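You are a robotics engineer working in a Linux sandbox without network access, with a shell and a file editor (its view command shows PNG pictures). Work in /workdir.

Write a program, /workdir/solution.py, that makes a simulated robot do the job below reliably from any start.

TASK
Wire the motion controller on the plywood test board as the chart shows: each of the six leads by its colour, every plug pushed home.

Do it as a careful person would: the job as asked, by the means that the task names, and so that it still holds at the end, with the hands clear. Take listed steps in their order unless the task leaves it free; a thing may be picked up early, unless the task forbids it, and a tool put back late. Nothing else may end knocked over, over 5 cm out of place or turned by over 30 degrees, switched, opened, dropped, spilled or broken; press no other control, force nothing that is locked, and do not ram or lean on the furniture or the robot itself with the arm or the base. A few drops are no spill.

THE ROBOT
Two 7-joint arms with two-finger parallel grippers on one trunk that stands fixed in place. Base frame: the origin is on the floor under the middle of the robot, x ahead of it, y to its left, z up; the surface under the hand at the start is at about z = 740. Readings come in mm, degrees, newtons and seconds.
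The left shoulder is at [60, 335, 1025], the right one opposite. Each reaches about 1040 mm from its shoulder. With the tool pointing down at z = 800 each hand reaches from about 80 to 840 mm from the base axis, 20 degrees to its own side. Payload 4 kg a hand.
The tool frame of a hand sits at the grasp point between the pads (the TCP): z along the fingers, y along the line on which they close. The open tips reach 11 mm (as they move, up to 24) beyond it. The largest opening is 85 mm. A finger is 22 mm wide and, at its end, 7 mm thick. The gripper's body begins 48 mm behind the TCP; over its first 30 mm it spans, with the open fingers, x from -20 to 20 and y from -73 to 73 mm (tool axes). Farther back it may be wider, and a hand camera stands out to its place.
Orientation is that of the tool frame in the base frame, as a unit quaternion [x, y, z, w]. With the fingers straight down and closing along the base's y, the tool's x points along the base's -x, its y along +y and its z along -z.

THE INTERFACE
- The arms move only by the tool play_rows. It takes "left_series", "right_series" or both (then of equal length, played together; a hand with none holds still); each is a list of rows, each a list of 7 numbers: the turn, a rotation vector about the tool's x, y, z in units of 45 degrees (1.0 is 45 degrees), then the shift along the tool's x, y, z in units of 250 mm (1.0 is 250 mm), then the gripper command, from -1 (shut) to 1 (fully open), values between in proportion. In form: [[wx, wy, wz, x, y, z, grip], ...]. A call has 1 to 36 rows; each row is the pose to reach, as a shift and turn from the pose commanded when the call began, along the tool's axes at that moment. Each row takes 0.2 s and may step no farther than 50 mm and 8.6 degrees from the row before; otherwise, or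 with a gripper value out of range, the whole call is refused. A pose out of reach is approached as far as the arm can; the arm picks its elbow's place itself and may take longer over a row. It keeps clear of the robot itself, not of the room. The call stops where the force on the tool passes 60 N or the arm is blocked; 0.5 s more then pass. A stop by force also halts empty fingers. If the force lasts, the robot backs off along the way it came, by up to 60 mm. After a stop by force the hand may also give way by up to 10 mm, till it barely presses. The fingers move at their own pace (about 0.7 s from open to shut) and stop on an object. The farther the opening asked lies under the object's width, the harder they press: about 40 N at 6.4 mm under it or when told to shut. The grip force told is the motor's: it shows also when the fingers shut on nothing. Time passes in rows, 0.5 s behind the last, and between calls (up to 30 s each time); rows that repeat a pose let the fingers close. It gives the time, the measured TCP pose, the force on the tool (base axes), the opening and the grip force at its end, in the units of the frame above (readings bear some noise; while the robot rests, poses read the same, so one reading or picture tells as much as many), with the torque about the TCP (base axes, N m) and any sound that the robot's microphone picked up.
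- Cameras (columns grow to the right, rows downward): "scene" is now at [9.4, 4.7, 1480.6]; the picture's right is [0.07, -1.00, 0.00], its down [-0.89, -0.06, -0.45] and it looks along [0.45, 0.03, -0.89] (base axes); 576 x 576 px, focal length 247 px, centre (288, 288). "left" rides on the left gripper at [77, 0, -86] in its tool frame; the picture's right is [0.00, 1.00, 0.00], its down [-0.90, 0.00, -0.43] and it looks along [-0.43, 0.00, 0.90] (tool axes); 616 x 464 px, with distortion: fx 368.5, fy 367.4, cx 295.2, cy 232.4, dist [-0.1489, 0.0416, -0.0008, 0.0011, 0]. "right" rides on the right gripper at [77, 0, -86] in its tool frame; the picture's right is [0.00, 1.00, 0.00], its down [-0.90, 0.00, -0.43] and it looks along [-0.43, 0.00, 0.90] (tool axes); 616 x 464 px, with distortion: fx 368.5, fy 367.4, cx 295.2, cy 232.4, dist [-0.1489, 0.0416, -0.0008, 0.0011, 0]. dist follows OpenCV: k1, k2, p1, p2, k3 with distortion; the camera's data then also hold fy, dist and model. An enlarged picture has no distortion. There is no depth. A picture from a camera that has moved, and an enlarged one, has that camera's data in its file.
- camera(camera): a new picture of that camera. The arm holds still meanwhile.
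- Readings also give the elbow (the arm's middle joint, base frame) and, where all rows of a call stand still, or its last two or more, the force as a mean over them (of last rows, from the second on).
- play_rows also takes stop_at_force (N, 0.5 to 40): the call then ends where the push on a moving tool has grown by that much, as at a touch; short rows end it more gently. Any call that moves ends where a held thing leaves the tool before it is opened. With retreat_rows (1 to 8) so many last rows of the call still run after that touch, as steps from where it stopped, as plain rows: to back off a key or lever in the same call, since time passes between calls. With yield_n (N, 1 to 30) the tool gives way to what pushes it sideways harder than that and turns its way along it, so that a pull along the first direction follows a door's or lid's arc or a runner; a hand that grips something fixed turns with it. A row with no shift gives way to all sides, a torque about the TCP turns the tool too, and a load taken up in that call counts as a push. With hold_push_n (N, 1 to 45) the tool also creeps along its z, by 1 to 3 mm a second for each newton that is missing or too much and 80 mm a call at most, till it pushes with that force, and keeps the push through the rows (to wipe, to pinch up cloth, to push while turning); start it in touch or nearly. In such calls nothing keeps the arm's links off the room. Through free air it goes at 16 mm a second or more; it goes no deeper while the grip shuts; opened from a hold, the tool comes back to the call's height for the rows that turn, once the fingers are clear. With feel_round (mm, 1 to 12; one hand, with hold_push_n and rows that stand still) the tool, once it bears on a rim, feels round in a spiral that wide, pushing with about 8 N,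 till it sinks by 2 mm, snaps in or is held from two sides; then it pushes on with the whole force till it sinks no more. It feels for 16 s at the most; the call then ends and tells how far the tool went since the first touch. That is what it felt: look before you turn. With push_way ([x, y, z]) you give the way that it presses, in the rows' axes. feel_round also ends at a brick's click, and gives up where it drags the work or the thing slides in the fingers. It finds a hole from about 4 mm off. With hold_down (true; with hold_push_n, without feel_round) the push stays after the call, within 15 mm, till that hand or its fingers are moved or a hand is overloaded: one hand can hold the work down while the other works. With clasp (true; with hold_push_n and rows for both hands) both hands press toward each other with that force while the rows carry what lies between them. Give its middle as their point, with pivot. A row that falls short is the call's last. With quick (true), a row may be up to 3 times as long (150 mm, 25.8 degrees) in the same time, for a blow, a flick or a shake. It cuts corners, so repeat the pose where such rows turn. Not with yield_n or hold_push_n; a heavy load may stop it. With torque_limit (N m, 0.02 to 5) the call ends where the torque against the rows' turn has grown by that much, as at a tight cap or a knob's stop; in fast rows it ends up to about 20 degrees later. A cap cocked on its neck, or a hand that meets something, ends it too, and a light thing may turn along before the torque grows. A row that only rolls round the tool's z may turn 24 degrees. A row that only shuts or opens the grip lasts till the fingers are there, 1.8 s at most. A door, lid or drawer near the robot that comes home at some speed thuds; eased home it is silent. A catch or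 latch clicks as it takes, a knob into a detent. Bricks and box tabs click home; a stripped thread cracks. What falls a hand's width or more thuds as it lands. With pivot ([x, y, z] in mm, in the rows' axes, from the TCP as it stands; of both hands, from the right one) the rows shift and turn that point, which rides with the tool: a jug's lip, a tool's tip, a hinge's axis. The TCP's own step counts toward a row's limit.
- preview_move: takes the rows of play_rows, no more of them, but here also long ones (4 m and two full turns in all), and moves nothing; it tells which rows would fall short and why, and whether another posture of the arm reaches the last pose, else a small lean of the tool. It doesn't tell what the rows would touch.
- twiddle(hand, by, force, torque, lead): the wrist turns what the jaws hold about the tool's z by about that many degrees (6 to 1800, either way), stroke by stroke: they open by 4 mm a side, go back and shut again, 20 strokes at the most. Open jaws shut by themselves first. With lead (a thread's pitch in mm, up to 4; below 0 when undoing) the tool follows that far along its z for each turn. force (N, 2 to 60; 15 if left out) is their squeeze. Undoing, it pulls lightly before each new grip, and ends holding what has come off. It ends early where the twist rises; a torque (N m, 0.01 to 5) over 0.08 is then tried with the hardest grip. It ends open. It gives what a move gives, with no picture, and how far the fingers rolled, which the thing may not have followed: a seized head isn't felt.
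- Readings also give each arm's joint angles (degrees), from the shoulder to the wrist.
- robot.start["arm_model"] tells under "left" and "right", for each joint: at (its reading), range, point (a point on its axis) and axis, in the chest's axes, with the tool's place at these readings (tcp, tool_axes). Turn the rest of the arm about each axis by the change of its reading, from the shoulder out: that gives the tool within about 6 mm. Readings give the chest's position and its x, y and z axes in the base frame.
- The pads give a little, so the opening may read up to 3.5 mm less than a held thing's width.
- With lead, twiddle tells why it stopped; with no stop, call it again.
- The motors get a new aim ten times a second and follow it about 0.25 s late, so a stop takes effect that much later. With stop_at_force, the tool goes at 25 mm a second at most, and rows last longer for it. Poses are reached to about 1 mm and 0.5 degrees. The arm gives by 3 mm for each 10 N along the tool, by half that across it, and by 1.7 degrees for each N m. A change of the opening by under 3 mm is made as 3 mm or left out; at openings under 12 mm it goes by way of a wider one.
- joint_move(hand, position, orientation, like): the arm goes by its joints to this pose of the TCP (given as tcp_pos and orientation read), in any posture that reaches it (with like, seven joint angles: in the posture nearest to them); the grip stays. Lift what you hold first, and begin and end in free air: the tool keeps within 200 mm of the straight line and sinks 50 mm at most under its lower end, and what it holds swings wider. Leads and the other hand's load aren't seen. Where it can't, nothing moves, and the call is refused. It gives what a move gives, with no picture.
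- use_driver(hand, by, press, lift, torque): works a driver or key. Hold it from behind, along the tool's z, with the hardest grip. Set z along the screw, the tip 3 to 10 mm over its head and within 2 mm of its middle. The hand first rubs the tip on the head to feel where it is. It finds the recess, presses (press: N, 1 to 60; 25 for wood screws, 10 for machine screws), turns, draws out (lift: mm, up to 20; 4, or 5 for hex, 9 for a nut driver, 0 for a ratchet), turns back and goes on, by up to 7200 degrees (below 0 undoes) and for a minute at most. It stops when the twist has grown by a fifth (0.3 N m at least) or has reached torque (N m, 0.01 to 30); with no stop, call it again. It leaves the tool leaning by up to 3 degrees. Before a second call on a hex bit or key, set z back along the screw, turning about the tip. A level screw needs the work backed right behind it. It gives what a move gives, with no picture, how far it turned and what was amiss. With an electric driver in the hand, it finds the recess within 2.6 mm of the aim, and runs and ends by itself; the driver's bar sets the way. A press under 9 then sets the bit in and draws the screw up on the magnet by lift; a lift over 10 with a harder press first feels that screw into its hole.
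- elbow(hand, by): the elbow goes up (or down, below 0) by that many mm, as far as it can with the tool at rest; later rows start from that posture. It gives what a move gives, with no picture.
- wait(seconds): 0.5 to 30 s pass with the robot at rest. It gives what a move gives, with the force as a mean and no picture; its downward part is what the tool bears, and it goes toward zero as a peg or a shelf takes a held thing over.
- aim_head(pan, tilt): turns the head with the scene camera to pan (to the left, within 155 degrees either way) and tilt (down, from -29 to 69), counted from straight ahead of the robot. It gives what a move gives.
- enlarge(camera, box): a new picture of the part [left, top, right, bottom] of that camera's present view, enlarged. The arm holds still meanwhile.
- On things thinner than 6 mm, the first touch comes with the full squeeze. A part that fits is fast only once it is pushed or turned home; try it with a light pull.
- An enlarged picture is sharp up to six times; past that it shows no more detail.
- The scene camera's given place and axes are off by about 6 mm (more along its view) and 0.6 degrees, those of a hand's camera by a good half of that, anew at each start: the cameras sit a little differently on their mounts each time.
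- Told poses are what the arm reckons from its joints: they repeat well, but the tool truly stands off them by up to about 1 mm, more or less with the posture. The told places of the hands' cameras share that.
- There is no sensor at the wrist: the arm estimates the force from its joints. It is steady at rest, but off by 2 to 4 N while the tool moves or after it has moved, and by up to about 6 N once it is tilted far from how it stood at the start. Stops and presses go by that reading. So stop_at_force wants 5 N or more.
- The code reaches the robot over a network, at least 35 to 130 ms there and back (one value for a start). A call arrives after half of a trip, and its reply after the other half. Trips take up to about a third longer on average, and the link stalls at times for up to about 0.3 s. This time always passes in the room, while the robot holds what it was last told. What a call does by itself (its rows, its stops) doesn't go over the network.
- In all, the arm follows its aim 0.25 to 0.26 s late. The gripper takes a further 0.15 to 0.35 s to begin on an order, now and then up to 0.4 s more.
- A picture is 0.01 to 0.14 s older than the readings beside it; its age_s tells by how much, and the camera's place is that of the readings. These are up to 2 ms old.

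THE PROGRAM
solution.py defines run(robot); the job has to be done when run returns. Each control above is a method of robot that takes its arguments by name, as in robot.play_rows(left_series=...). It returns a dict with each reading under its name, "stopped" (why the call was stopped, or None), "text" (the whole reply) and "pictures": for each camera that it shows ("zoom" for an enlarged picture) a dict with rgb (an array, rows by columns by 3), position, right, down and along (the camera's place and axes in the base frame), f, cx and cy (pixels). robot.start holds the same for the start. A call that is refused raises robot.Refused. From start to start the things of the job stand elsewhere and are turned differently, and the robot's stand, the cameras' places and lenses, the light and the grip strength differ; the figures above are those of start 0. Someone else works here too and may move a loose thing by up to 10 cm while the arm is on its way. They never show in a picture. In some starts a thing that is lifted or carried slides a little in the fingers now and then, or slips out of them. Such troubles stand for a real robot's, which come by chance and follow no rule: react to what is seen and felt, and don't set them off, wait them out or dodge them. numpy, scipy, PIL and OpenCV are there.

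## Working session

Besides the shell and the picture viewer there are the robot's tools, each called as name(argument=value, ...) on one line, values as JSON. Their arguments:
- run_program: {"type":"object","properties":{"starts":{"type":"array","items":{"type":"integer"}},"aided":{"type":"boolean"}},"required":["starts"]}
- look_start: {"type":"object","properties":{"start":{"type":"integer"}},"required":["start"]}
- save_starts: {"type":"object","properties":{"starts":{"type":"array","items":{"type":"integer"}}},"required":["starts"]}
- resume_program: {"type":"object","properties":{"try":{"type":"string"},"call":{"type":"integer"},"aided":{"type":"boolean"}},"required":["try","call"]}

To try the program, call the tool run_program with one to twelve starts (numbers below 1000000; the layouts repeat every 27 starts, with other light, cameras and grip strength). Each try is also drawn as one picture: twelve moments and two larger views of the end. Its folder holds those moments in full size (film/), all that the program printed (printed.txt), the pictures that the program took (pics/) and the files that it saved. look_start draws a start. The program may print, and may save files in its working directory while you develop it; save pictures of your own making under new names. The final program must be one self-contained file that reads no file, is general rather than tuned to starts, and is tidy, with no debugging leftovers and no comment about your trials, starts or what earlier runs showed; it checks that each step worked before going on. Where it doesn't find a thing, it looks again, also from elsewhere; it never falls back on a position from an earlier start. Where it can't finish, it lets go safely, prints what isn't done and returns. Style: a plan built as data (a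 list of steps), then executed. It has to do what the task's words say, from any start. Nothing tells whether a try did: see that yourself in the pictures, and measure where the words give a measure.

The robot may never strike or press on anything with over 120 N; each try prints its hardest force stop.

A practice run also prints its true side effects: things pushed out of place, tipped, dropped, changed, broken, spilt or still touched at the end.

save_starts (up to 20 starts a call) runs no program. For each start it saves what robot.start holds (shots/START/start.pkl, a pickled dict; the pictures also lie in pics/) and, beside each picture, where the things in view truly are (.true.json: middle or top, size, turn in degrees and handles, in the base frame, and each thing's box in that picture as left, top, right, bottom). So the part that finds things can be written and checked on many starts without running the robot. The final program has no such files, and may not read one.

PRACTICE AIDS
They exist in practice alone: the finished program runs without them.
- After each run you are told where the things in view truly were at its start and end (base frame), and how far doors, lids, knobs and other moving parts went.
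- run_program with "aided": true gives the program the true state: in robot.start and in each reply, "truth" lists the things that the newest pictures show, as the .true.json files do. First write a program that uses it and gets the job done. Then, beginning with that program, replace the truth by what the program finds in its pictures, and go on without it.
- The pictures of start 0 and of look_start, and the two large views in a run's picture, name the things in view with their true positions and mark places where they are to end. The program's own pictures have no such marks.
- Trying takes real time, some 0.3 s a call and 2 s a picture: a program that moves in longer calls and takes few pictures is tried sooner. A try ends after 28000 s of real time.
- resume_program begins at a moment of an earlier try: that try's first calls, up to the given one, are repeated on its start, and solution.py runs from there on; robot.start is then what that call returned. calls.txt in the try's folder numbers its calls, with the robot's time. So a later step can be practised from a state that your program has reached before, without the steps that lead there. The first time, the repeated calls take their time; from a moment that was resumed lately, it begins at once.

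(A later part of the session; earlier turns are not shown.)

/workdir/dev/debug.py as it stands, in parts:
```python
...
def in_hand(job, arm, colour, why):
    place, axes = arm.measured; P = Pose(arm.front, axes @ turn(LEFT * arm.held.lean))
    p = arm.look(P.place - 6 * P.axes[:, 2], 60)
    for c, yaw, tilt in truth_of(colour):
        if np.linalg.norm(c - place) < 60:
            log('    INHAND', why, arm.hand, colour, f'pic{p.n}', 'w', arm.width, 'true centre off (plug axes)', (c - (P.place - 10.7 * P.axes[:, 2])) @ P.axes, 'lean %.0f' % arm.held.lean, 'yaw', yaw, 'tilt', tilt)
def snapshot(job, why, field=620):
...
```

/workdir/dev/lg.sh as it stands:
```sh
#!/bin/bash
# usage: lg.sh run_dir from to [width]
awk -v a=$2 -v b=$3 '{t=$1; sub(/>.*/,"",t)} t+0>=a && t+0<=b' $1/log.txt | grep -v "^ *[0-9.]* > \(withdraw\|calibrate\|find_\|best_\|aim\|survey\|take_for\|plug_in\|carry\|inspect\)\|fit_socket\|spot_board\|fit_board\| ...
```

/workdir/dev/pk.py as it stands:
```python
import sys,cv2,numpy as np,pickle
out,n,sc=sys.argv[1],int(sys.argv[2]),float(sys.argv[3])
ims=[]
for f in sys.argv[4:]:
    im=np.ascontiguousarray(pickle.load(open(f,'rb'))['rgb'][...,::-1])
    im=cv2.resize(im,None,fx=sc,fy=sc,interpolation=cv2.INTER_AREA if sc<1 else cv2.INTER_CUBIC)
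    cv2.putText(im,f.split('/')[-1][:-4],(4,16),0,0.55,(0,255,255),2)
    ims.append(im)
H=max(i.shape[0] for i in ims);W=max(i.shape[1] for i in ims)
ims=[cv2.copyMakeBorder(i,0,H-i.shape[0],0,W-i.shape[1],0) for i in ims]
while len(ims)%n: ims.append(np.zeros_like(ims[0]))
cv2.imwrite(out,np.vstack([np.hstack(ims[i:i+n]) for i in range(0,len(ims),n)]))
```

```bash
cd /workdir; dev/lg.sh runs/021_start26 0 3000 230 | grep -v "INHAND\|spot_plugs\|SNAP\|> close_in\|> easiest\|> feel\|> gather\|feel_down" | sed 's/ F\[[^]]*\]//g' | head -130
```

```text
 54.7 > pick_up white
 74.6 TEST HIGH
 74.6 > take_high right left white
 103.2 spot_hanging [11, 12, 13] q 0.99 d [6.9 3.4 8.8] tilt [-3.8 -1.3] 4 yaw 64 ERR [-1.8 1.1 2.2] yaw -103.0 tilt 3
 110.2 fit_plug [14, 15, 16] q 0.80 d [0.4 0.5 0.1] tilt [-2.5 -1.3] 3 yaw 77 ERR [-1.4 1.4 2.3] yaw -103.0 tilt 3
 110.2 < easiest_turn [<[ 418.9 -116. 877.6] z[ 1. -2. -57.]> 0] | l [372 -10 1001] w85.1 q[-4 10 -34 132 -92 25 -55] | r [412 -187 1224] w12.1 q[35 11 18 62 -4 108 -108]
 117.4 < close_in True | l [422 -103 909] w12.1 q[20 36 -19 99 -40 37 -80] | r [411 -187 1224] w12.1 q[35 11 18 62 -4 108 -108]
 122.2 > hand_over right left
 136.2 < hand_over None | l [412 82 1105] w12.1 q[25 11 -2 85 -12 78 -115] | r [411 -109 993] w50.0 q[10 13 0 110 -36 57 -79]
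 136.2 > take_low left right white
 160.7 spot_hanging [21, 22] q 1.00 d [ 1.8 2.1 -1.8] tilt [-0.3 -0.5] 1 yaw -134 ERR [ 0.3 -2.1 -0.4] yaw 82.0 tilt 3
 166.2 fit_plug [23, 24] q 0.84 d [0.7 0.5 0.1] tilt [-0. -1.6] 2 yaw 171 ERR [ 0.8 -1.7 -0.3] yaw 82.0 tilt 3
 172.5 < close_in True | l [412 82 1106] w12.1 q[25 11 -2 85 -12 78 -115] | r [400 26 816] w12.8 q[-91 -46 -143 112 29 20 80]
 175.6 TEST DROP right [418. -72. 875.]
 178.9 SETBACK in carry_to_station test drop | l [426 126 1063] w12.1 q[15 -1 5 116 -37 47 -109] | r [418 -71 875] w2.9 q[-96 -30 -135 128 41 7 92]
 178.9 > pick_up white
 178.9 > hand_over right left
 192.7 < hand_over None | l [410 83 1110] w12.1 q[25 11 -1 84 -12 79 -116] | r [297 53 972] w49.7 q[-83 -34 -153 92 27 69 101]
 192.7 > take_low left right white
 206.1 spot_hanging [30, 31] q 0.99 d [ 12.2 22.5 -28.4] tilt [4.1 1.5] 4 yaw -158 ERR [ 2.1 -2.5 -1. ] yaw 111.0 tilt 5
 219.0 spot_hanging [33, 34] q 1.00 d [-1. 0.8 -0.3] tilt [4.2 1.8] 5 yaw -156 ERR [ 1.9 -1.3 -0.9] yaw 111.0 tilt 5
 223.2 fit_plug [35, 36] q 0.83 d [ 1.8 1.5 -0.2] tilt [ 4.8 -0.2] 5 yaw -155 ERR [ 3.4 0.1 -1.1] yaw 111.0 tilt 5
 228.8 < close_in True | l [398 58 1135] w12.1 q[29 11 -3 79 -10 83 -121] | r [401 16 818] w13.1 q[-91 -47 -126 132 44 -29 99]
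 261.1 push 20.0, 'feel_round': 5} ['the left : [-2.2, 6.3, -8.7]', 
 268.7 push 20.0, 'pivot': [6.45, 0.0, 32.0]} ['heard: snap']
 270.9 push 2} []
 296.1 push 20.0, 'feel_round': 5} ['the right : [-0.3, 0.0, -10.0]', 'heard: snap', 
 313.3 > pick_up yellow
 330.7 TEST HIGH
 330.7 > take_high left right yellow
 363.9 spot_hanging [53, 54, 55] q 0.84 d [-2.5 3.7 -4.1] tilt [3.7 1.7] 4 yaw -1 ERR [3.3 1. 0.3] yaw -100.0 tilt 3
 371.0 fit_plug [56, 57, 58] q 0.63 d [ 0.3 -1.1 0.2] tilt [2.2 1. ] 2 yaw -17 ERR [3.5 0.1 0.6] yaw -100.0 tilt 3
 371.0 < easiest_turn [<[409.3 122.5 864.9] z[ -1. 2. -57.]> 14.92] | l [411 185 1223] w12.1 q[8 12 -21 61 5 108 -117] | r [371 9 1000] w85.1 q[27 8 1 133 -92 32 -56]
 388.4 spot_hanging [60, 61, 62] q 0.87 d [-1.2 1.5 -0.5] tilt [2.7 2. ] 3 yaw 3 ERR [ 3.7 1. -0.1] yaw -85.0 tilt 4
 396.0 fit_plug [63, 64, 65] q 0.71 d [-0.1 -0.5 0.6] tilt [2.9 1.9] 3 yaw 5 ERR [3.6 0.5 0.5] yaw -85.0 tilt 4
 396.0 < easiest_turn [<[410.2 121. 868.8] z[ -2. 3. -57.]> 0] | l [398 180 1228] w12.1 q[10 11 -19 62 4 108 -132] | r [371 10 1000] w85.1 q[27 8 0 133 -92 32 -56]
 402.9 < close_in True | l [398 180 1228] w12.1 q[10 11 -19 62 4 108 -132] | r [412 108 897] w12.1 q[34 34 1 103 -59 41 -73]
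 408.0 > hand_over left right
 418.0 ! play_rows {} ['stopped in row 18 (left hand): the held thing left the tool; the commanded pose is now the measured one']
 418.0 SETBACK in hand_over stopped in row 18 (left hand): the held thing left the tool; the commanded pose is now the measured one | l [411 136 1098] w0.0 q[12 13 -21 83 5 85 -124] | r [411 -83 873] w12.1 q[
 427.0 > pick_up yellow
 427.0 > take_low right left yellow
 441.5 spot_hanging [70, 71] q 0.00 d [ -89.5 -104.4 -82. ] tilt [-75. -15.] 76 yaw -180
 441.5 > take_high right left yellow
 476.2 spot_hanging [75, 76, 77] q 0.00 d [-114.5 -129.4 -107. ] tilt [-75. -15.] 76 yaw -180
 476.2 > put_down right
 507.3 ! play_rows {} ['heard: thud, thud']
 508.6 > pick_up yellow
 523.2 > take_low right left yellow
 549.9 spot_hanging [86, 87] q 0.96 d [-24.1 -6.3 1.8] tilt [-8.7 32.3] 33 yaw 125 ERR [-0.8 -2.1 -0.5] yaw 134.0 tilt 33
 554.5 fit_plug [88, 89] q 0.78 d [2. 0.9 0.8] tilt [-8.8 31.9] 33 yaw 131 ERR [ 1.1 -1.2 0.4] yaw 134.0 tilt 33
 560.7 < close_in True | l [396 32 819] w12.1 q[-3 44 -24 118 -58 30 -84] | r [410 -44 1142] w17.6 q[51 19 19 66 -6 95 -124]
 560.7 > hand_over right left
 574.7 < hand_over None | l [411 84 1105] w12.1 q[19 10 -6 86 -14 77 -113] | r [411 -110 991] w50.0 q[16 13 7 111 -38 57 -78]
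 574.7 TEST HIGH
 574.7 > take_high left right yellow
 605.3 spot_hanging [94, 95, 96] q 0.75 d [-32.2 26.4 -20.4] tilt [13.1 -0.6] 13 yaw -13 ERR [ 3.3 1. -0.2] yaw -124.0 tilt 14
 617.5 fit_plug [97, 98, 99] q 0.65 d [ 0. -0.1 0.5] tilt [14. -0.8] 14 yaw -33 ERR [3.3 0.6 0.2] yaw -124.0 tilt 14
 617.5 < easiest_turn [<[379.4 146.2 848.8] z[ 1. 14. -56.]> 25.74] | l [411 183 1184] w12.1 q[19 10 -4 70 1 100 -113] | r [372 9 1000] w84.8 q[27 8 1 133 -93 32 -56]
 634.2 spot_hanging [101, 102, 103] q 0.76 d [-0. -0.6 1. ] tilt [14.6 6.4] 16 yaw 2 ERR [ 2.7 0.7 -0. ] yaw -99.0 tilt 14
 645.4 fit_plug [104, 105, 106] q 0.59 d [ 0.6 -0.8 0.5] tilt [12.8 5.1] 14 yaw -16 ERR [3.1 0.2 0.6] yaw -99.0 tilt 14
 645.4 < easiest_turn [<[412.2 118.6 870.2] z[ -5. 13. -56.]> 0] | l [425 167 1205] w12.1 q[23 13 -1 62 0 105 -140] | r [371 10 1000] w84.8 q[27 8 0 133 -92 31 -56]
 652.8 < close_in True | l [424 167 1205] w12.1 q[23 13 -1 62 0 105 -140] | r [412 100 896] w12.1 q[32 32 -1 118 -96 33 -55]
 677.4 ! play_rows {} ['heard: thud', 'stopped in row 10 (right hand): the held thing left the tool; the commanded pose is now the measured one']
 677.4 SETBACK in carry_to_station stopped in row 10 (right hand): the held thing left the tool; the commanded pose is now the measured one | l [495 87 998] w12.1 q[16 14 4 115 -53 36 -92] | r [315 -29 999] w0.0 F[0 -2 -
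 689.2 > pick_up yellow
 689.2 > take_low left right yellow
 707.6 spot_hanging [111, 112] q 0.72 d [ 1.9 5.2 27.5] tilt [ 16.1 -63.9] 66 yaw -165 ERR [-7. -3.4 6.6] yaw -14.0 tilt 47
 707.6 > take_high left right yellow
 744.0 spot_hanging [114, 115, 116] q 0.88 d [ 8.8 13.8 -17.1] tilt [ 21.1 -42.7] 48 yaw -134 ERR [ 2.2 1.3 -0.1] yaw -4.0 tilt 47
 751.4 fit_plug [117, 118, 119] q 0.76 d [ 0.4 -1.6 0.6] tilt [ 20.6 -43.3] 48 yaw -170 ERR [ 2.6 -0.3 0.4] yaw -4.0 tilt 47
 751.4 < easiest_turn [<[420.7 132.1 852.2] z[ 38. 18. -38.]> 26.65] | l [442 152 1176] w12.1 q[26 16 1 64 0 100 -114] | r [372 10 1001] w84.8 q[27 8 1 133 -93 32 -56]
 770.0 spot_hanging [121, 122, 123] q 0.76 d [ 0.5 -1.4 -0.1] tilt [ 38.2 -27.1] 47 yaw -150 ERR [ 2.6 0.3 -0.1] yaw 23.0 tilt 47
 781.6 fit_plug [124, 125, 126] q 0.70 d [ 0.4 -0.4 0.3] tilt [ 37.6 -28.4] 47 yaw -144 ERR [ 2.8 -0.1 0.2] yaw 23.0 tilt 47
 781.6 < easiest_turn [<[412.5 118.2 868.9] z[ 25. 33. -39.]> 0] | l [423 146 1193] w12.1 q[30 14 5 63 -1 103 -142] | r [371 9 1002] w84.8 q[27 8 0 133 -92 32 -56]
 789.3 < close_in True | l [423 146 1193] w12.1 q[30 14 5 63 -1 103 -142] | r [408 91 888] w13.1 q[22 44 1 120 -104 60 34]
 840.3 push 20.0, 'feel_round': 5} ['the left : [-2.2, -3.3, -5.4]', 
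 840.3 > unplug left
 868.0 push 20.0, 'feel_round': 5} ['the left : [5.7, -1.9, -0.2]']
 868.0 > unplug left
 897.1 push 20.0, 'feel_round': 5} ['the left : [2.0, 0.6, -1.4]', 
 897.1 > unplug left
 900.2 SETBACK in plug_in the yellow plug does not go into SENSOR | l [666 -60 859] w12.1 q[24 49 2 80 -57 32 -97] | r [484 -171 939] w13.1 q[65 14 39 129 40 11 114]
 906.2 > pick_up yellow
 906.2 > hand_over left right
 911.6 ! play_rows {} ['stopped in row 6 (right hand): the arm was blocked; the commanded pose is now the measured one']
 911.6 SETBACK in hand_over stopped in row 6 (right hand): the arm was blocked; the commanded pose is now the measured one | l [410 175 978] w12.1 q[20 12 11 110 -22 58 -87] | r [415 -110 974] w13.1 q[76 16 21
 911.6 > pick_up yellow
 911.6 > hand_over left right
 915.8 ! play_rows {} ['stopped in row 6 (right hand): the arm was blocked; the commanded pose is now the measured one']
 915.8 SETBACK in hand_over stopped in row 6 (right hand): the arm was blocked; the commanded pose is now the measured one | l [410 176 979] w12.1 q[20 12 11 109 -22 59 -87] | r [414 -109 974] w13.1 q[75 15 20
 915.8 > give_up yellow
 915.8 > hand_over left right
 919.9 ! play_rows {} ['stopped in row 6 (right hand): the arm was blocked; the commanded pose is now the measured one']
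 919.9 SETBACK in hand_over stopped in row 6 (right hand): the arm was blocked; the commanded pose is now the measured one | l [410 176 980] w12.1 q[20 12 11 109 -22 59 -87] | r [415 -109 974] w13.1 q[74 16 18
 919.9 > give_up yellow
 919.9 > hand_over left right
 924.1 ! play_rows {} ['stopped in row 6 (right hand): the arm was blocked; the commanded pose is now the measured one']
 924.1 SETBACK in hand_over stopped in row 6 (right hand): the arm was blocked; the commanded pose is now the measured one | l [410 176 979] w12.1 q[20 12 11 109 -22 58 -87] | r [414 -110 975] w13.1 q[73 15 17
 924.1 ABORTED
 924.1 END
```

```bash
cd /workdir; grep -n "SNAP setback" runs/021_start14/log.txt runs/021_start26/log.txt runs/021_start9/log.txt runs/021_start10/log.txt; ls runs/021_start14 | grep -v pkl; ls runs/021_start14/film
```

```text
runs/021_start14/log.txt:86: 267.4     SNAP setback pic36
runs/021_start14/log.txt:100: 278.3     SNAP setback pic40
runs/021_start14/log.txt:225: 643.8     SNAP setback pic103
runs/021_start14/log.txt:250: 747.3     SNAP setback pic120
runs/021_start14/log.txt:257: 749.9     SNAP setback pic121
runs/021_start14/log.txt:264: 752.8     SNAP setback pic122
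runs/021_start14/log.txt:271: 755.6     SNAP setback pic123
runs/021_start14/log.txt:278: 758.4     SNAP setback pic124
runs/021_start14/log.txt:284: 761.1     SNAP setback pic125
runs/021_start26/log.txt:52: 178.9     SNAP setback pic27
runs/021_start26/log.txt:128: 418.0     SNAP setback pic68
runs/021_start26/log.txt:145: 508.6     SNAP setback pic78
runs/021_start26/log.txt:195: 677.4     SNAP setback pic109
runs/021_start26/log.txt:241: 900.2     SNAP setback pic138
runs/021_start26/log.txt:249: 911.6     SNAP setback pic139
runs/021_start26/log.txt:256: 915.8     SNAP setback pic140
runs/021_start26/log.txt:262: 919.9     SNAP setback pic141
runs/021_start26/log.txt:268: 924.1     SNAP setback pic142
runs/021_start9/log.txt:76: 313.1     SNAP setback pic41
runs/021_start9/log.txt:84: 324.1     SNAP setback pic42
runs/021_start9/log.txt:135: 572.1     SNAP setback pic93
runs/021_start9/log.txt:148: 577.1     SNAP setback pic97
runs/021_start9/log.txt:161: 588.5     SNAP setback pic101
runs/021_start9/log.txt:174: 599.8     SNAP setback pic105
runs/021_start9/log.txt:337:1092.5     SNAP setback pic198
runs/021_start9/log.txt:349:1134.6     SNAP setback pic202
runs/021_start9/log.txt:364:1212.7     SNAP setback pic210
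runs/021_start10/log.txt:25:  74.8     SNAP setback pic8
runs/021_start10/log.txt:89: 325.0     SNAP setback pic64
runs/021_start10/log.txt:146: 530.6     SNAP setback pic111
runs/021_start10/log.txt:233: 751.5     SNAP setback pic154
runs/021_start10/log.txt:281: 954.5     SNAP setback pic196
runs/021_start10/log.txt:554:1790.2     SNAP setback pic338
runs/021_start10/log.txt:569:1873.9     SNAP setback pic346
runs/021_start10/log.txt:586:1873.9     SNAP setback pic355
runs/021_start10/log.txt:603:1873.9     SNAP setback pic364
calls.txt
film
film.png
log.txt
pics
printed.txt
solution.py
00_0s.png
01_36s.png
02_60s.png
03_98s.png
04_140s.png
05_179s.png
06_254s.png
07_315s.png
08_441s.png
09_608s.png
10_676s.png
11_761s.png
```

```bash
cd /workdir; dev/lg.sh runs/021_start9 0 3000 200 | grep -v "INHAND\|spot_plugs\|SNAP\|> close_in\|> easiest\|> feel\|> gather" | sed 's/ F\[[^]]*\]//g' | head -120
```

```text
 53.9 > pick_up white
 64.1 < feel_down 2.50
 72.9 > take_low right left white
 92.8 spot_hanging [9, 10] q 1.00 d [-3.9 -1.1 3.8] tilt [-2.6 0.8] 3 yaw 100 ERR [ 0.1 -0.3 -1.4] yaw -80.0 tilt 3
 96.7 fit_plug [11, 12] q 0.95 d [-0.3 0.1 0.3] tilt [-2.3 0.9] 2 yaw 100 ERR [-0.1 -0.3 -1.1] yaw -80.0 tilt 3
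 102.0 < close_in True | l [404 139 824] w11.9 q[-20 38 -29 130 -68 21 -38] | r [411 60 1146] w11.9 q[60 32 28 47 -15 104 -129]
 102.0 > hand_over right left
 115.9 < hand_over None | l [411 186 1106] w11.9 q[12 6 0 90 -13 81 -100] | r [411 -6 995] w50.2 q[34 17 10 105 -40 52 -91]
 115.9 TEST HIGH
 115.9 > take_high left right white
 146.3 spot_hanging [17, 18, 19] q 0.84 d [ -2.3 10.4 -10.2] tilt [-2.8 -0.7] 3 yaw -73 ERR [0.5 0.9 1.6] yaw 99.0 tilt 3
 154.2 fit_plug [20, 21, 22] q 0.84 d [-0.8 -0.3 0.6] tilt [-3.5 0.6] 4 yaw -167 ERR [-0.1 0.7 2.1] yaw 99.0 tilt 3
 154.2 < easiest_turn [<[407.8 130.1 860.5] z[ -1. -4. -57.]> -15.59] | l [411 181 1186] w11.9 q[20 10 -3 70 0 100 -113] | r [370 9 1002] w85.1 q[27 8 0 133 -92 32 -56]
 171.6 spot_hanging [24, 25, 26] q 0.88 d [ 0.1 0.4 -0.4] tilt [-3.2 0.5] 3 yaw -28 ERR [0. 1. 1.4] yaw 84.0 tilt 3
 179.2 fit_plug [27, 28, 29] q 0.71 d [-0.4 0.3 0.2] tilt [-2.2 1.4] 3 yaw -11 ERR [-0.3 1.2 1.7] yaw 84.0 tilt 3
 179.2 < easiest_turn [<[410.5 120.8 870. ] z[ -1. -2. -57.]> 0] | l [427 168 1196] w11.9 q[20 14 -5 64 1 103 -99] | r [370 9 1001] w85.1 q[27 8 0 133 -92 32 -56]
 186.0 < close_in True | l [427 168 1196] w11.9 q[20 14 -5 64 1 103 -99] | r [409 108 900] w11.9 q[40 30 0 108 -54 26 -96]
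 240.7 push 20.0, 'feel_round': 5} ['the left : [-1.3, -5.8, -0.4]']
 240.7 > unplug left
 270.8 push 20.0, 'feel_round': 5} ['the left : [2.0, 10.4, -10.9]', 
 270.8 > unplug left
 298.0 push 20.0, 'feel_round': 5} ['the left : [4.0, -6.8, -3.4]', 
 305.6 push 20.0, 'pivot': [6.45, 0.0, 32.0]} []
 307.9 push 2} []
 307.9 > unplug left
 313.1 SETBACK in plug_in the white plug does not go into PLATE | l [666 -26 846] w11.9 q[23 49 5 80 -51 34 -102] | r [481 -123 940] w11.9 q[40 15 0 124 62 24 86]
 319.9 > pick_up white
 319.9 > hand_over left right
 324.1 ! play_rows {} ['heard: thud', 'stopped in row 5 (left hand): the held thing left the tool; the commanded pose is now the measured one']
 324.1 SETBACK in hand_over stopped in row 5 (left hand): the held thing left the tool; the commanded pose is now the measured one | l [412 290 980] w0.0 q[8 11 15 109 -17 63 -76] | r [414 
 333.6 > pick_up white
 333.6 > take_low right left white
 378.0 spot_hanging [52, 53] q 1.00 d [-32.5 -47. 23.9] tilt [-6.4 31.6] 32 yaw 179 ERR [ 1. -0.5 -1.9] yaw -106.0 tilt 33
 378.0 > take_high right left white
 405.0 spot_hanging [55, 56, 57] q 1.00 d [-0.7 -0.8 -2. ] tilt [-7.8 31.2] 32 yaw 73 ERR [ 1.6 -0.4 -1.8] yaw -107.0 tilt 33
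 412.9 fit_plug [58, 59, 60] q 0.76 d [-0. 0.8 0.4] tilt [-6.6 31.7] 32 yaw 62 ERR [ 1.7 0.2 -1.4] yaw -107.0 tilt 33
 412.9 < easiest_turn [<[ 410.1 -120. 868.5] z[-30. -6. -48.]> 102.61] | l [371 -10 1002] w84.8 q[-2 10 -32 132 -91 26 -57] | r [430 -122 1157] w11.9 q[16 17 -20 68 6 97 160]
 438.1 spot_hanging [62, 63, 64] q 1.00 d [-0.2 -2.4 0. ] tilt [-30.4 -12. ] 33 yaw 92 ERR [ 0.6 -1. -1.8] yaw -4.0 tilt 33
 445.9 fit_plug [65, 66, 67] q 0.72 d [ 0.9 0.8 -0. ] tilt [-28.2 -14.1] 32 yaw 171 ERR [ 1.1 -0.6 -1.8] yaw -4.0 tilt 33
 445.9 < easiest_turn [<[ 411.6 -121.6 870.1] z[ 13. -27. -49.]> 0] | l [371 -10 1001] w84.8 q[-6 11 -37 132 -91 24 -57] | r [407 -101 1159] w11.9 q[48 14 20 70 -5 97 -91]
 450.8 < close_in False | l [407 -96 889] w84.8 q[9 45 -22 124 -114 43 13] | r [408 -101 1159] w11.9 q[48 14 20 70 -5 97 -91]
 467.6 spot_hanging [70, 71, 72] q 1.00 d [ 0.2 0.5 -0.2] tilt [-29.3 -13.5] 32 yaw 172 ERR [ 0.6 -0.3 -2. ] yaw -4.0 tilt 33
 475.4 fit_plug [73, 74, 75] q 0.68 d [ 0.2 -0.3 0.1] tilt [-29. -13.9] 32 yaw 169 ERR [ 0.8 -0.6 -1.9] yaw -4.0 tilt 33
 475.4 < easiest_turn [<[ 411.3 -119.7 870.1] z[ 13. -28. -49.]> 0] | l [370 -10 1001] w84.8 q[-1 10 -31 132 -92 26 -56] | r [407 -98 1158] w11.9 q[48 14 20 70 -5 97 -91]
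 480.4 < close_in False | l [408 -94 889] w84.8 q[5 47 -26 122 -110 40 14] | r [407 -98 1158] w11.9 q[48 14 20 70 -5 97 -91]
 497.2 spot_hanging [78, 79, 80] q 1.00 d [ 0.1 0.3 -0.5] tilt [-29. -13.8] 32 yaw 174 ERR [ 0.5 -0.5 -2.3] yaw -4.0 tilt 33
 505.1 fit_plug [81, 82, 83] q 0.67 d [0.4 0.1 0. ] tilt [-28.5 -13.9] 32 yaw 171 ERR [ 0.9 -0.5 -2.2] yaw -4.0 tilt 33
 505.1 < easiest_turn [<[ 411.4 -119.6 869.7] z[ 13. -27. -49.]> 0] | l [370 -9 1001] w84.8 q[-2 10 -33 132 -91 25 -56] | r [407 -98 1158] w11.9 q[48 14 20 70 -5 97 -91]
 510.0 < close_in False | l [407 -94 889] w84.8 q[6 46 -25 123 -113 41 14] | r [407 -98 1158] w11.9 q[48 14 20 70 -5 97 -91]
 526.8 spot_hanging [86, 87, 88] q 1.00 d [ 0.3 -0.5 0.5] tilt [-29.1 -13.8] 32 yaw 172 ERR [ 0.7 -1.3 -2.3] yaw -4.0 tilt 33
 534.7 fit_plug [89, 90, 91] q 0.69 d [0.4 0.7 0.1] tilt [-28.6 -14.3] 32 yaw 170 ERR [ 1. 0.3 -2.2] yaw -5.0 tilt 33
 534.7 < easiest_turn [<[ 411.6 -119.8 870.7] z[ 14. -27. -49.]> 0] | l [371 -9 1001] w84.8 q[-1 10 -31 131 -90 26 -58] | r [408 -99 1159] w11.9 q[48 14 20 70 -5 97 -91]
 539.6 < close_in False | l [408 -94 890] w84.8 q[7 46 -25 123 -113 41 14] | r [408 -99 1159] w11.9 q[48 14 20 70 -5 97 -91]
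 541.4 > put_down right
 572.1 ! joint_move {'hand': 'right', 'position': [480.0, -290.0, 1060.0], 'orientation': [0.7071067811865475, 0.7071067811865475, 0.0, 0.0], 'like': [11.474563559081723, 15.526284308900077, 8.3175295
 572.1 > pick_up white
 577.1 SETBACK in best_grasp the white lead is no longer where it was seen | l [480 420 1060] w84.8 q[-17 17 -7 84 2 79 -80] | r [428 -120 849] w30.0 q[26 30 -5 107 4 43 98]
 583.6 > pick_up white
 588.5 SETBACK in best_grasp the white lead is no longer where it was seen | l [480 420 1060] w84.8 q[-17 17 -7 84 2 79 -80] | r [427 -120 851] w30.0 q[26 30 -5 107 4 43 99]
 595.0 > pick_up white
 599.8 SETBACK in best_grasp the white lead is no longer where it was seen | l [480 420 1060] w84.8 q[-17 17 -7 84 2 79 -80] | r [429 -121 850] w30.0 q[26 30 -5 107 4 44 98]
 599.8 > give_up white
 606.1 > pick_up yellow
 617.3 < feel_down 2.50
 622.5 > take_low left right yellow
 649.4 spot_hanging [111, 112] q 0.94 d [-3.9 2.3 -4.1] tilt [ 3.2 -0.1] 3 yaw 95 ERR [ 1.9 1. -0.2] yaw -100.0 tilt 3
 653.7 fit_plug [113, 114] q 0.80 d [ 0.5 0.5 -0.5] tilt [ 3.3 -0.4] 3 yaw -180 ERR [ 2.3 1.5 -0.7] yaw -100.0 tilt 3
 658.7 < close_in True | l [410 190 1145] w11.9 q[0 10 -27 78 5 93 -116] | r [395 126 817] w13.2 q[57 46 -21 102 76 48 48]
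 658.7 > hand_over left right
 672.6 < hand_over None | l [410 255 990] w50.2 q[-44 18 -39 110 -22 62 -73] | r [398 76 1102] w13.2 q[58 34 -27 67 52 98 104]
 672.6 TEST HIGH
 672.6 > take_high right left yellow
 697.1 spot_hanging [119, 120, 121] q 0.98 d [ -5. -1.3 -19.2] tilt [2.8 1.1] 3 yaw 35 ERR [ 1. -0.8 -1.4] yaw 62.0 tilt 2
 704.6 fit_plug [122, 123, 124] q 0.62 d [ 0.3 -0.7 0.3] tilt [1.5 1.1] 2 yaw 54 ERR [ 1.3 -1.2 -1.1] yaw 62.0 tilt 2
 704.6 < easiest_turn [<[ 406.1 -121.9 851.2] z[ -1. 1. -57.]> -54.54] | l [372 -8 1000] w85.1 q[-2 10 -32 132 -94 25 -54] | r [398 -168 1181] w13.2 q[3 10 -28 72 5 99 164]
 723.1 spot_hanging [126, 127, 128] q 0.95 d [-0.1 -1. -0.3] tilt [ 0.9 -0.4] 1 yaw 67 ERR [ 0.7 -1.2 -1.4] yaw 8.0 tilt 2
 730.8 fit_plug [129, 130, 131] q 0.71 d [-0.1 -0.1 -0.2] tilt [0.7 0.3] 1 yaw 3 ERR [ 0.7 -1.2 -1.6] yaw 8.0 tilt 2
 730.8 < easiest_turn [<[ 410.7 -121. 869.7] z[ -0. 1. -57.]> 0] | l [372 -9 1000] w85.1 q[-4 11 -35 132 -92 24 -55] | r [368 -141 1200] w13.2 q[12 8 -24 70 3 102 105]
 738.5 < close_in True | l [410 -109 901] w12.9 q[27 32 -16 106 -42 25 -96] | r [368 -141 1200] w13.2 q[12 8 -24 70 3 102 105]
 771.0 push 20.0, 'feel_round': 5} ['the left : [0.2, -1.6, -14.4]', 'heard: snap', 
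 795.8 push 20.0, 'feel_round': 5} ['the right : [-1.1, -1.5, -14.2]', 'heard: snap', 
 807.8 > pick_up black
 824.2 < feel_down 6.36
 832.9 > take_low left right black
 867.9 spot_hanging [151, 152] q 0.98 d [-6.2 0.1 -9.5] tilt [1.3 2.9] 3 yaw 130
 872.3 fit_plug [153, 154] q 0.85 d [ 0.8 1.3 -0.8] tilt [1.8 2.5] 3 yaw -141
 877.4 < close_in True | l [410 189 1145] w11.9 q[-6 11 -36 78 7 93 -119] | r [394 119 810] w12.9 q[46 43 -25 113 98 34 54]
 877.4 > hand_over left right
 891.5 < hand_over None | l [410 255 989] w50.2 q[-51 20 -49 110 -17 60 -78] | r [397 75 1101] w12.9 q[57 33 -28 68 53 97 104]
 891.5 > take_low right left black
 903.2 spot_hanging [159, 160] q 1.00 d [ -1.4 -5.5 -11.5] tilt [-0.6 -0.5] 1 yaw 111
 907.6 fit_plug [161, 162] q 0.94 d [-0.6 -0. -0.3] tilt [-0.1 -0.3] 0 yaw 110
 912.8 < close_in True | l [403 131 808] w11.9 q[-30 49 -53 136 -34 -10 -81] | r [397 76 1101] w12.9 q[57 33 -28 68 53 97 104]
 937.3 push 20.0, 'feel_round': 5} ['the left : [-0.1, 0.6, -7.3]', 'heard: snap', 
 962.2 push 20.0, 'feel_round': 5} ['the right : [-1.1, 0.2, -7.5]', 'heard: snap', 
 974.1 > pick_up green
 984.5 < feel_down 2.50
 989.8 TEST HIGH
 989.8 > take_high left right green
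1035.0 spot_hanging [183, 184, 185] q 0.83 d [-6.8 -0.6 9.7] tilt [-2.1 1.6] 3 yaw -16 ERR [0.4 0.8 0.5] yaw 78.0 tilt 4
1043.1 fit_plug [186, 187, 188] q 0.84 d [-0.6 0.1 0.3] tilt [-1.8 2.6] 3 yaw -10 ERR [-0.1 0.9 0.9] yaw 78.0 tilt 4
1043.1 < easiest_turn [<[403.4 119.5 880.2] z[ -3. -2. -57.]> -82.67] | l [412 186 1226] w13.9 q[22 11 0 61 0 108 -112] | r [371 9 1002] w85.1 q[27 8 1 133 -92 32 -57]
1062.2 spot_hanging [190, 191, 192] q 0.81 d [-0. 2.2 0.8] tilt [4.5 2.4] 5 yaw -4 ERR [0.3 0.4 1.6] yaw -4.0 tilt 4
1070.1 fit_plug [193, 194, 195] q 0.84 d [-0.1 -0.2 -0.3] tilt [2.9 2.2] 4 yaw 85 ERR [0.1 0.5 1.3] yaw -4.0 tilt 4
1070.1 < easiest_turn [<[410.7 122. 870.6] z[ -2. 3. -57.]> 0] | l [478 122 1216] w13.9 q[20 25 -13 43 6 112 -38] | r [370 9 1002] w85.1 q[27 8 0 133 -92 32 -56]
1076.8 < close_in True | l [478 122 1216] w13.9 q[20 25 -13 43 6 112 -38] | r [411 107 901] w15.2 q[36 31 0 108 -64 32 -78]
1083.9 > hand_over left right
1092.5 ! play_rows {} ['stopped in row 15 (left hand): the held thing left the tool; the commanded pose is now the measured one']
1092.5 SETBACK in hand_over stopped in row 15 (left hand): the held thing left the tool; the commanded pose is now the measured one | l [421 221 1110] w0.0 q[21 8 5 85 -1 86 -106] | r [411 1
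1102.4 > pick_up green
1102.4 > take_low right left green
1117.8 spot_hanging [200, 201] q 0.00 d [ -89.5 -104.4 -82. ] tilt [-75. -15.] 76 yaw -180
1117.8 > take_high right left green
1131.6 TEST DROP right [ 398. -169. 1181.]
1134.6 SETBACK in take_high test drop | l [480 420 1060] w85.1 q[-19 17 -9 84 2 79 -80] | r [398 -169 1181] w16.5 q[10 10 -19 71 3 100 166]
1134.6 > pick_up green
1134.6 > take_low right left green
1151.4 spot_hanging [204, 205] q 0.00 d [ -89.5 -104.4 -82. ] tilt [-75. -15.] 76 yaw -180
1151.4 > take_high right left green
1180.7 spot_hanging [207, 208, 209] q 0.00 d [-114.5 -129.4 -107. ] tilt [-75. -15.] 76 yaw -180
```

```bash
cd /workdir; python3 dev/pk.py /tmp/a.png 3 1.0 runs/021_start14/p120_scene.pkl runs/021_start26/p068_scene.pkl runs/021_start26/p139_scene.pkl runs/021_start9/p198_scene.pkl runs/021_start9/p042_scene.pkl runs/021_start9/p093_scene.pkl
```

```text
(no output)
```

View /tmp/a.png

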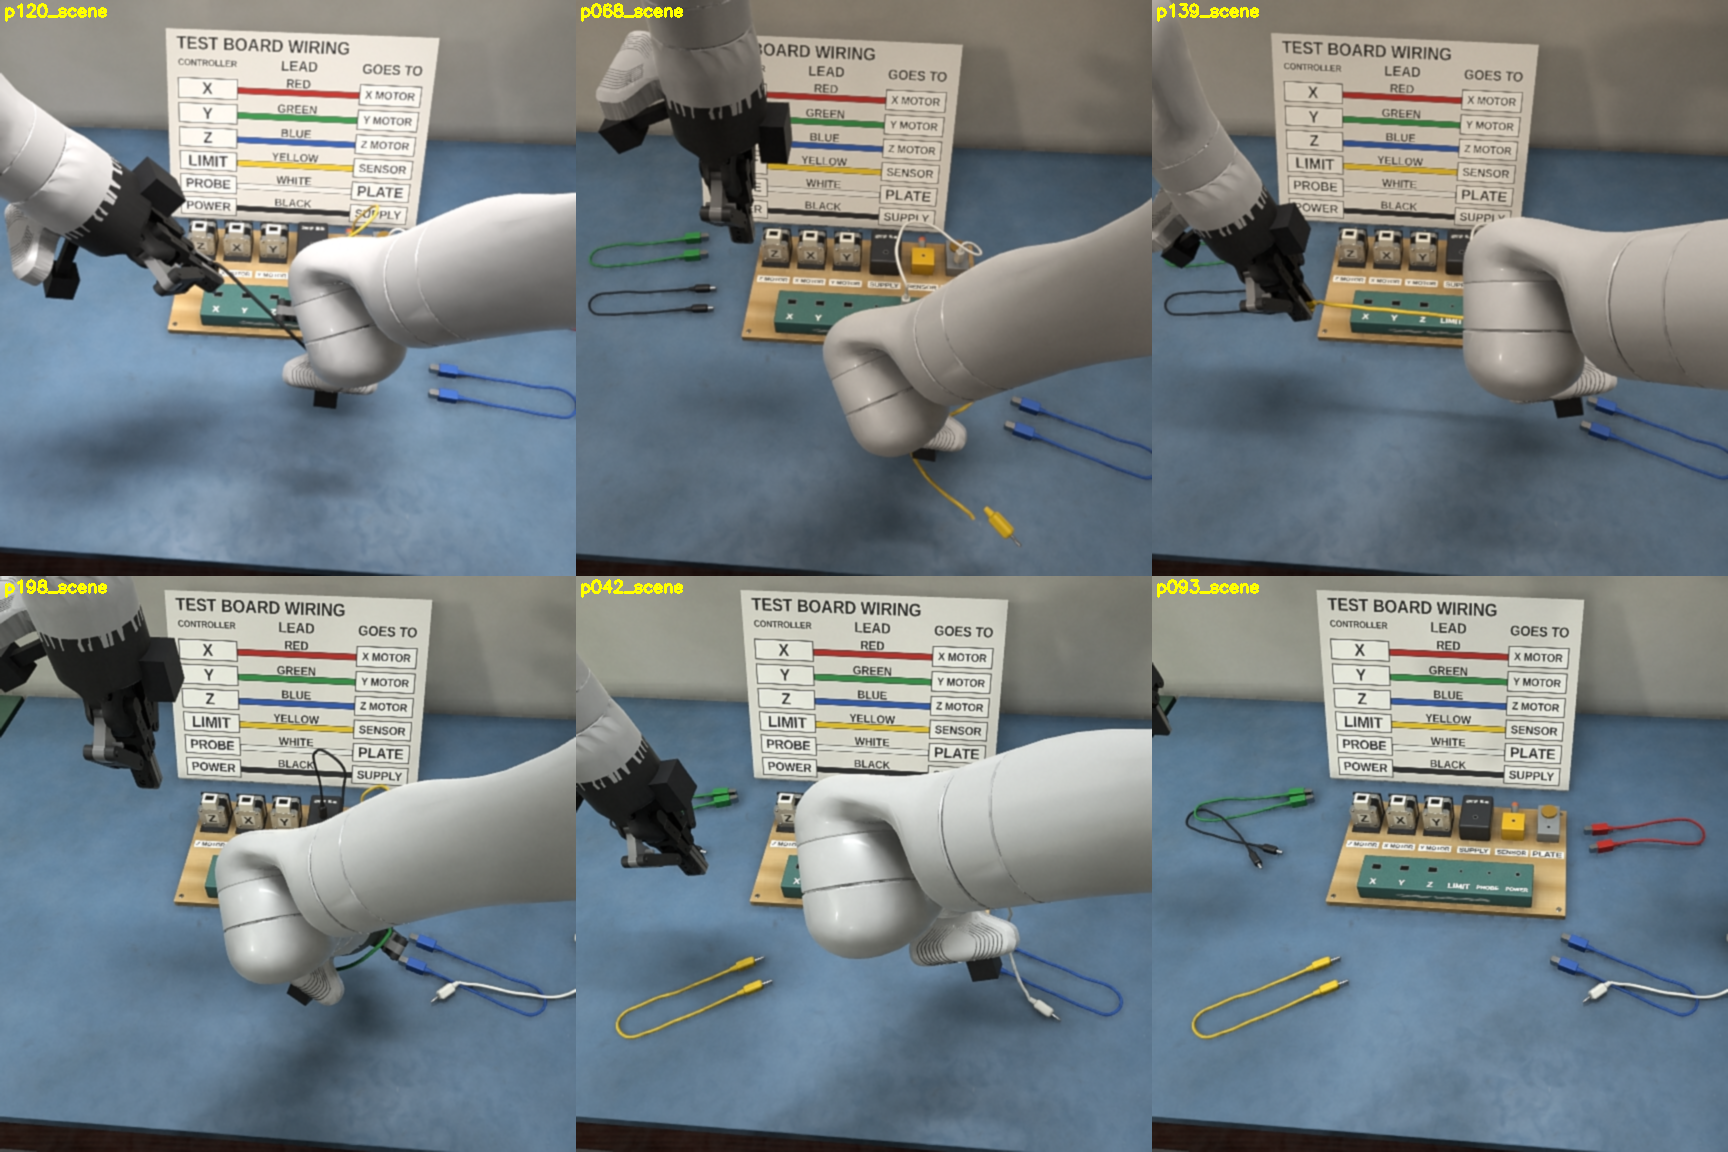

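```bash
cd /workdir; ls runs/021_start9/p06[89]* runs/021_start9/p09[4-7]*; python3 dev/pk.py /tmp/a.png 3 0.9 runs/021_start9/p065* runs/021_start9/p068* runs/021_start9/p076*  runs/021_start9/p094* runs/021_start9/p095* runs/021_start9/p096*; sed -n 136,148p runs/021_start9/log.txt | cut -c1-300
```

```text
runs/021_start9/p068_left.pkl
runs/021_start9/p069_left.pkl
runs/021_start9/p094_scene.pkl
runs/021_start9/p095_scene.pkl
runs/021_start9/p096_right.pkl
runs/021_start9/p097_scene.pkl
 572.1 > gather white
 572.1 > withdraw left
 572.1 > withdraw right
 572.1 > pick_up white
 572.1 > find_lead white
 572.1 > withdraw left
 572.1 > withdraw right
 572.1     spot_plugs pic94 -> []
 572.1     spot_plugs pic95 -> [[0.8134153 <[402.3 -92.3 746.6] z[-38.  43.   0.] x[-43. -38.   0.]>] [0.6501045 <[ 471.1 -311.3  746.6] z[-52. -23.   0.] x[ 23. -52.   0.]>]]
 577.1 > best_grasp right white
 577.1     spot_plugs pic96 -> []
 577.1   SETBACK in best_grasp the white lead is no longer where it was seen | l [480 420 1060] w84.8 F[0 0 -1] q[-17 17 -7 84 2 79 -80] | r [428 -120 849] w30.0 F[1 0 1] q[26 30 -5 107 4 43 98]
 577.1     SNAP setback pic97
```

View /tmp/a.png

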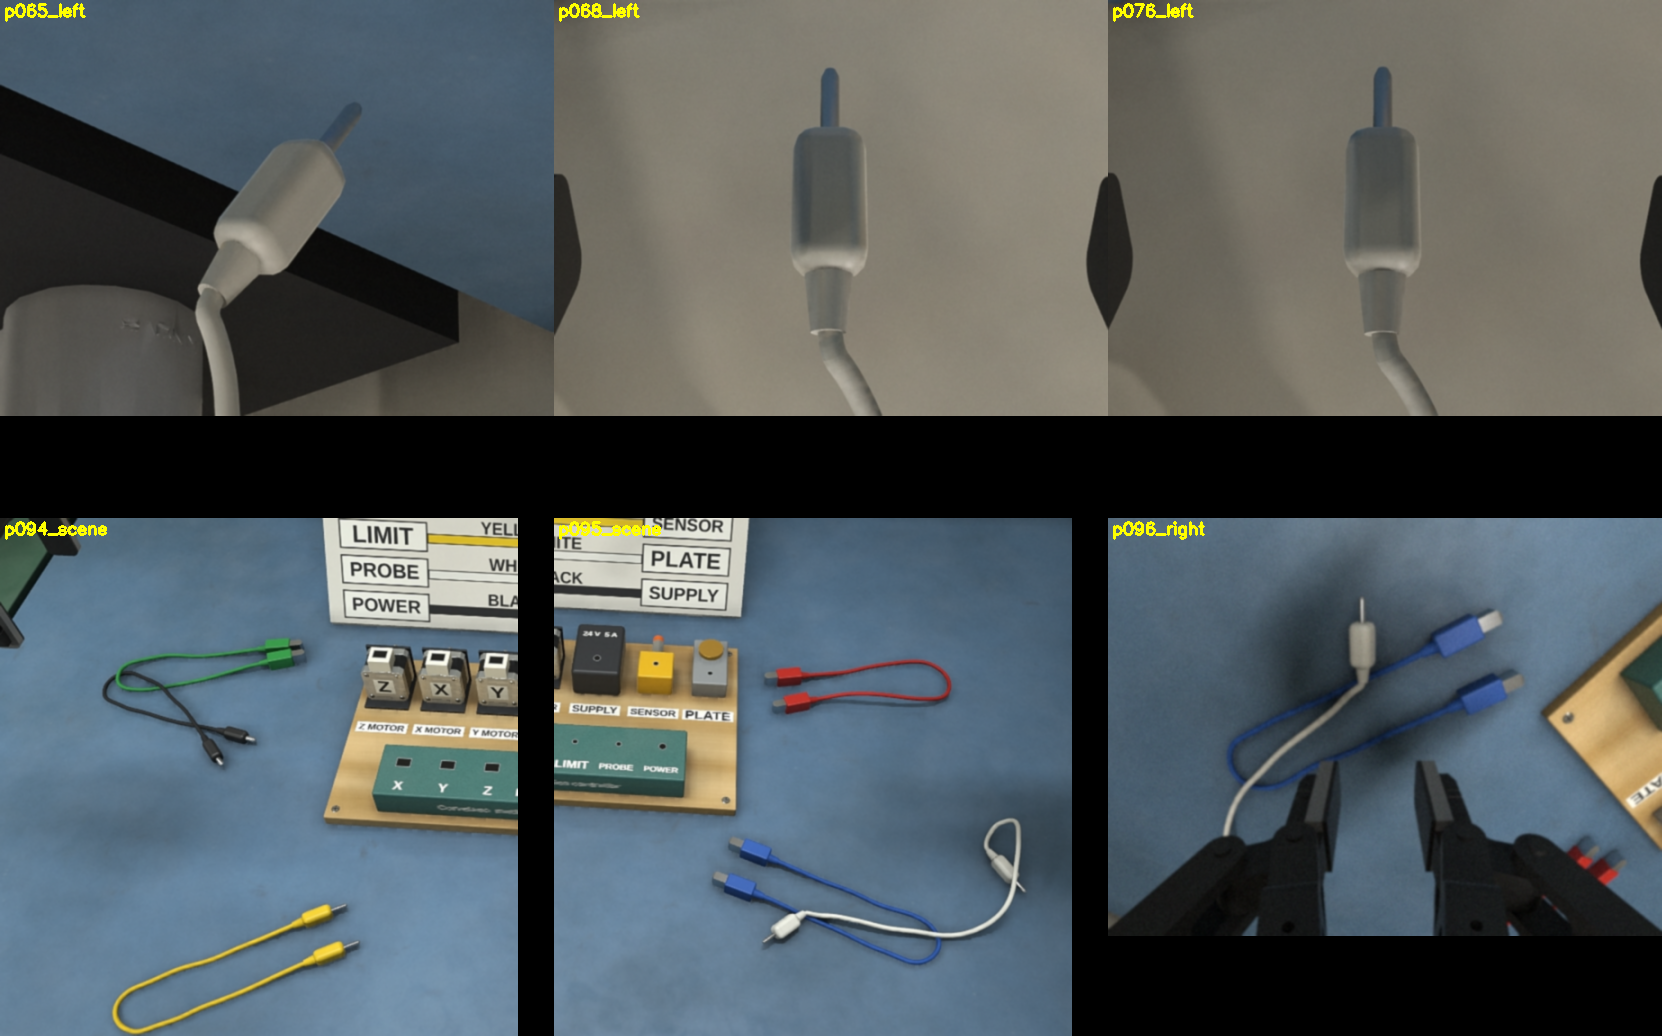

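```bash
cd /workdir; cat dev/common.py; cat dev/y7.py; for r in 14 26 9 10; do grep -h "TEST HIGH\|INHAND taken\|> take_high" runs/021_start$r/log.txt | grep -A1 "> take_high" | grep INHAND | sed 's/true centre off (plug axes)//' | cut -c1-150; done
```

```text
import pickle,glob,json,sys,time,os
for f in sorted(glob.glob('/workdir/src/[a-f]_*.py')): exec(compile(open(f).read(),f,'exec'))
np.set_printoptions(precision=2, suppress=True, linewidth=200)
def load(f):
    d=pickle.load(open(f,'rb')); p=Picture.__new__(Picture); p.__dict__.update(d); p.rgb=p.rgb.astype('f4'); return p
def truths(s): return json.load(open(f'/workdir/shots/{s%27}/pics/000_scene.true.json'))['things']
def sheet(ims,n,out,sc=1):
    ims=[cv2.resize(np.clip(i,0,255).astype('u1'),None,fx=sc,fy=sc,interpolation=cv2.INTER_AREA) for i in ims]
    ims=[i if i.ndim==3 else np.dstack([i]*3) for i in ims]
    H=max(i.shape[0] for i in ims);W=max(i.shape[1] for i in ims)
    ims=[cv2.copyMakeBorder(i,0,H-i.shape[0],0,W-i.shape[1],0) for i in ims]
    while len(ims)%n: ims.append(np.zeros_like(ims[0]))
    cv2.imwrite(out,np.vstack([np.hstack(ims[i:i+n]) for i in range(0,len(ims),n)])[...,::-1])
exec(open('/workdir/dev/v1.py').read())
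import re
src=open('src/d_things.py').read(); src=src[src.index('def spot_plugs'):src.index('def turned')].replace('score > 0.6','score > 0.3').replace('kept[:2]','kept[:4]'); exec(src)
ims=[]
for a in sys.argv[1:]:
    run,s,n=a.split(':'); n=int(n); d=f'runs/{run}_start{s}'
    log=open(d+'/log.txt').read(); B=np.array(re.search(r'fit_board.*?<\[(.*?)\]',log)[1].split(),float)
    p=load(glob.glob(d+f'/p{n:03d}*')[0]); before=log[:log.index(f'spot_plugs pic{n} ')]; col=re.findall(r'> pick_up (\w+)',before)[-1]
    lead=[l for l in CHART if l.colour==col][0]
    if hasattr(p,'tool'): al=lambda pts: (p.project(pts)[...,1] < p.project(p.tool[0]+p.tool[1]@[12,0,FINGER_TIP])[1])&(np.linalg.norm((pts-p.tool[0])[...,:2],axis=-1)<160)
    else: al=lambda pts: ~np.all(np.abs(pts[...,:2]-B[:2]-BOARD_MIDDLE)<BOARD_HALF_SIZE,axis=-1)
    im=np.ascontiguousarray(np.clip(p.rgb*1.4,0,255))
    for sc,q in spot_plugs(p,lead,B[2]-42,al):
        draw(p,plug_outline(lead.kind)(p,q),im); cv2.putText(im,'%.2f'%sc,tuple(int(v)+12 for v in p.project(q.place)),0,0.6,(255,255,0),2)
    ims+=[im,p.likeness(col)*255]
sheet(ims,4,'out/a.png',0.68)
 112.7     INHAND taken left white pic16 w 12.2  [-1.8  0.   3.1] lean 35 yaw -75.0 tilt 2
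 448.4     INHAND taken left yellow pic74 w 13.0  [-3.  -0.6  3.6] lean 35 yaw -5.0 tilt 1
 117.4     INHAND taken left white pic18 w 12.1  [0.2 0.7 4.7] lean 35 yaw -102.0 tilt 3
 402.9     INHAND taken right yellow pic67 w 12.1  [ 1.5  0.5 -0.2] lean 35 yaw -85.0 tilt 3
 560.7     INHAND taken left yellow pic91 w 12.1  [2.1 0.4 1.6] lean 38 yaw 112.0 tilt 28
 652.8     INHAND taken right yellow pic108 w 12.1  [ 1.3 -0.1 -0.2] lean 35 yaw -109.0 tilt 15
 789.3     INHAND taken right yellow pic128 w 13.1  [-2.5 -0.2 -0.2] lean 35 yaw 27.0 tilt 48
 186.0     INHAND taken right white pic31 w 11.9  [0.3 0.3 1.6] lean 35 yaw 78.0 tilt 3
 658.7     INHAND taken right yellow pic116 w 13.2  [ 1.9 -0.3  0.6] lean 35 yaw -90.0 tilt 4
 738.5     INHAND taken left yellow pic133 w 12.9  [ 2.3 -0.1 -0.6] lean 35 yaw 4.0 tilt 1
1076.8     INHAND taken right green pic197 w 15.2  [ 0.  -0.2  2. ] lean 35 yaw -6.0 tilt 4
 579.4     INHAND taken right white pic123 w 13.3  [0.3 0.3 2.6] lean 35 yaw 84.0 tilt 9
 736.8     INHAND taken right yellow pic153 w 11.9  [-0.6 -0.5  0. ] lean 35 yaw -101.0 tilt 3
 905.2     INHAND taken left yellow pic191 w 12.9  [-0.1 -0.3  1.4] lean 35 yaw 159.0 tilt 21
1309.6     INHAND taken right green pic250 w 15.0  [1.2 0.3 0.7] lean 36 yaw -102.0 tilt 4
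1480.1     INHAND taken left red pic283 w 13.9  [-1.2  0.6  1.3] lean 35 yaw -82.0 tilt 3
1773.5     INHAND taken right blue pic337 w 15.3  [ 0.2 -0.1  0.2] lean 35 yaw 1.0 tilt 4
```

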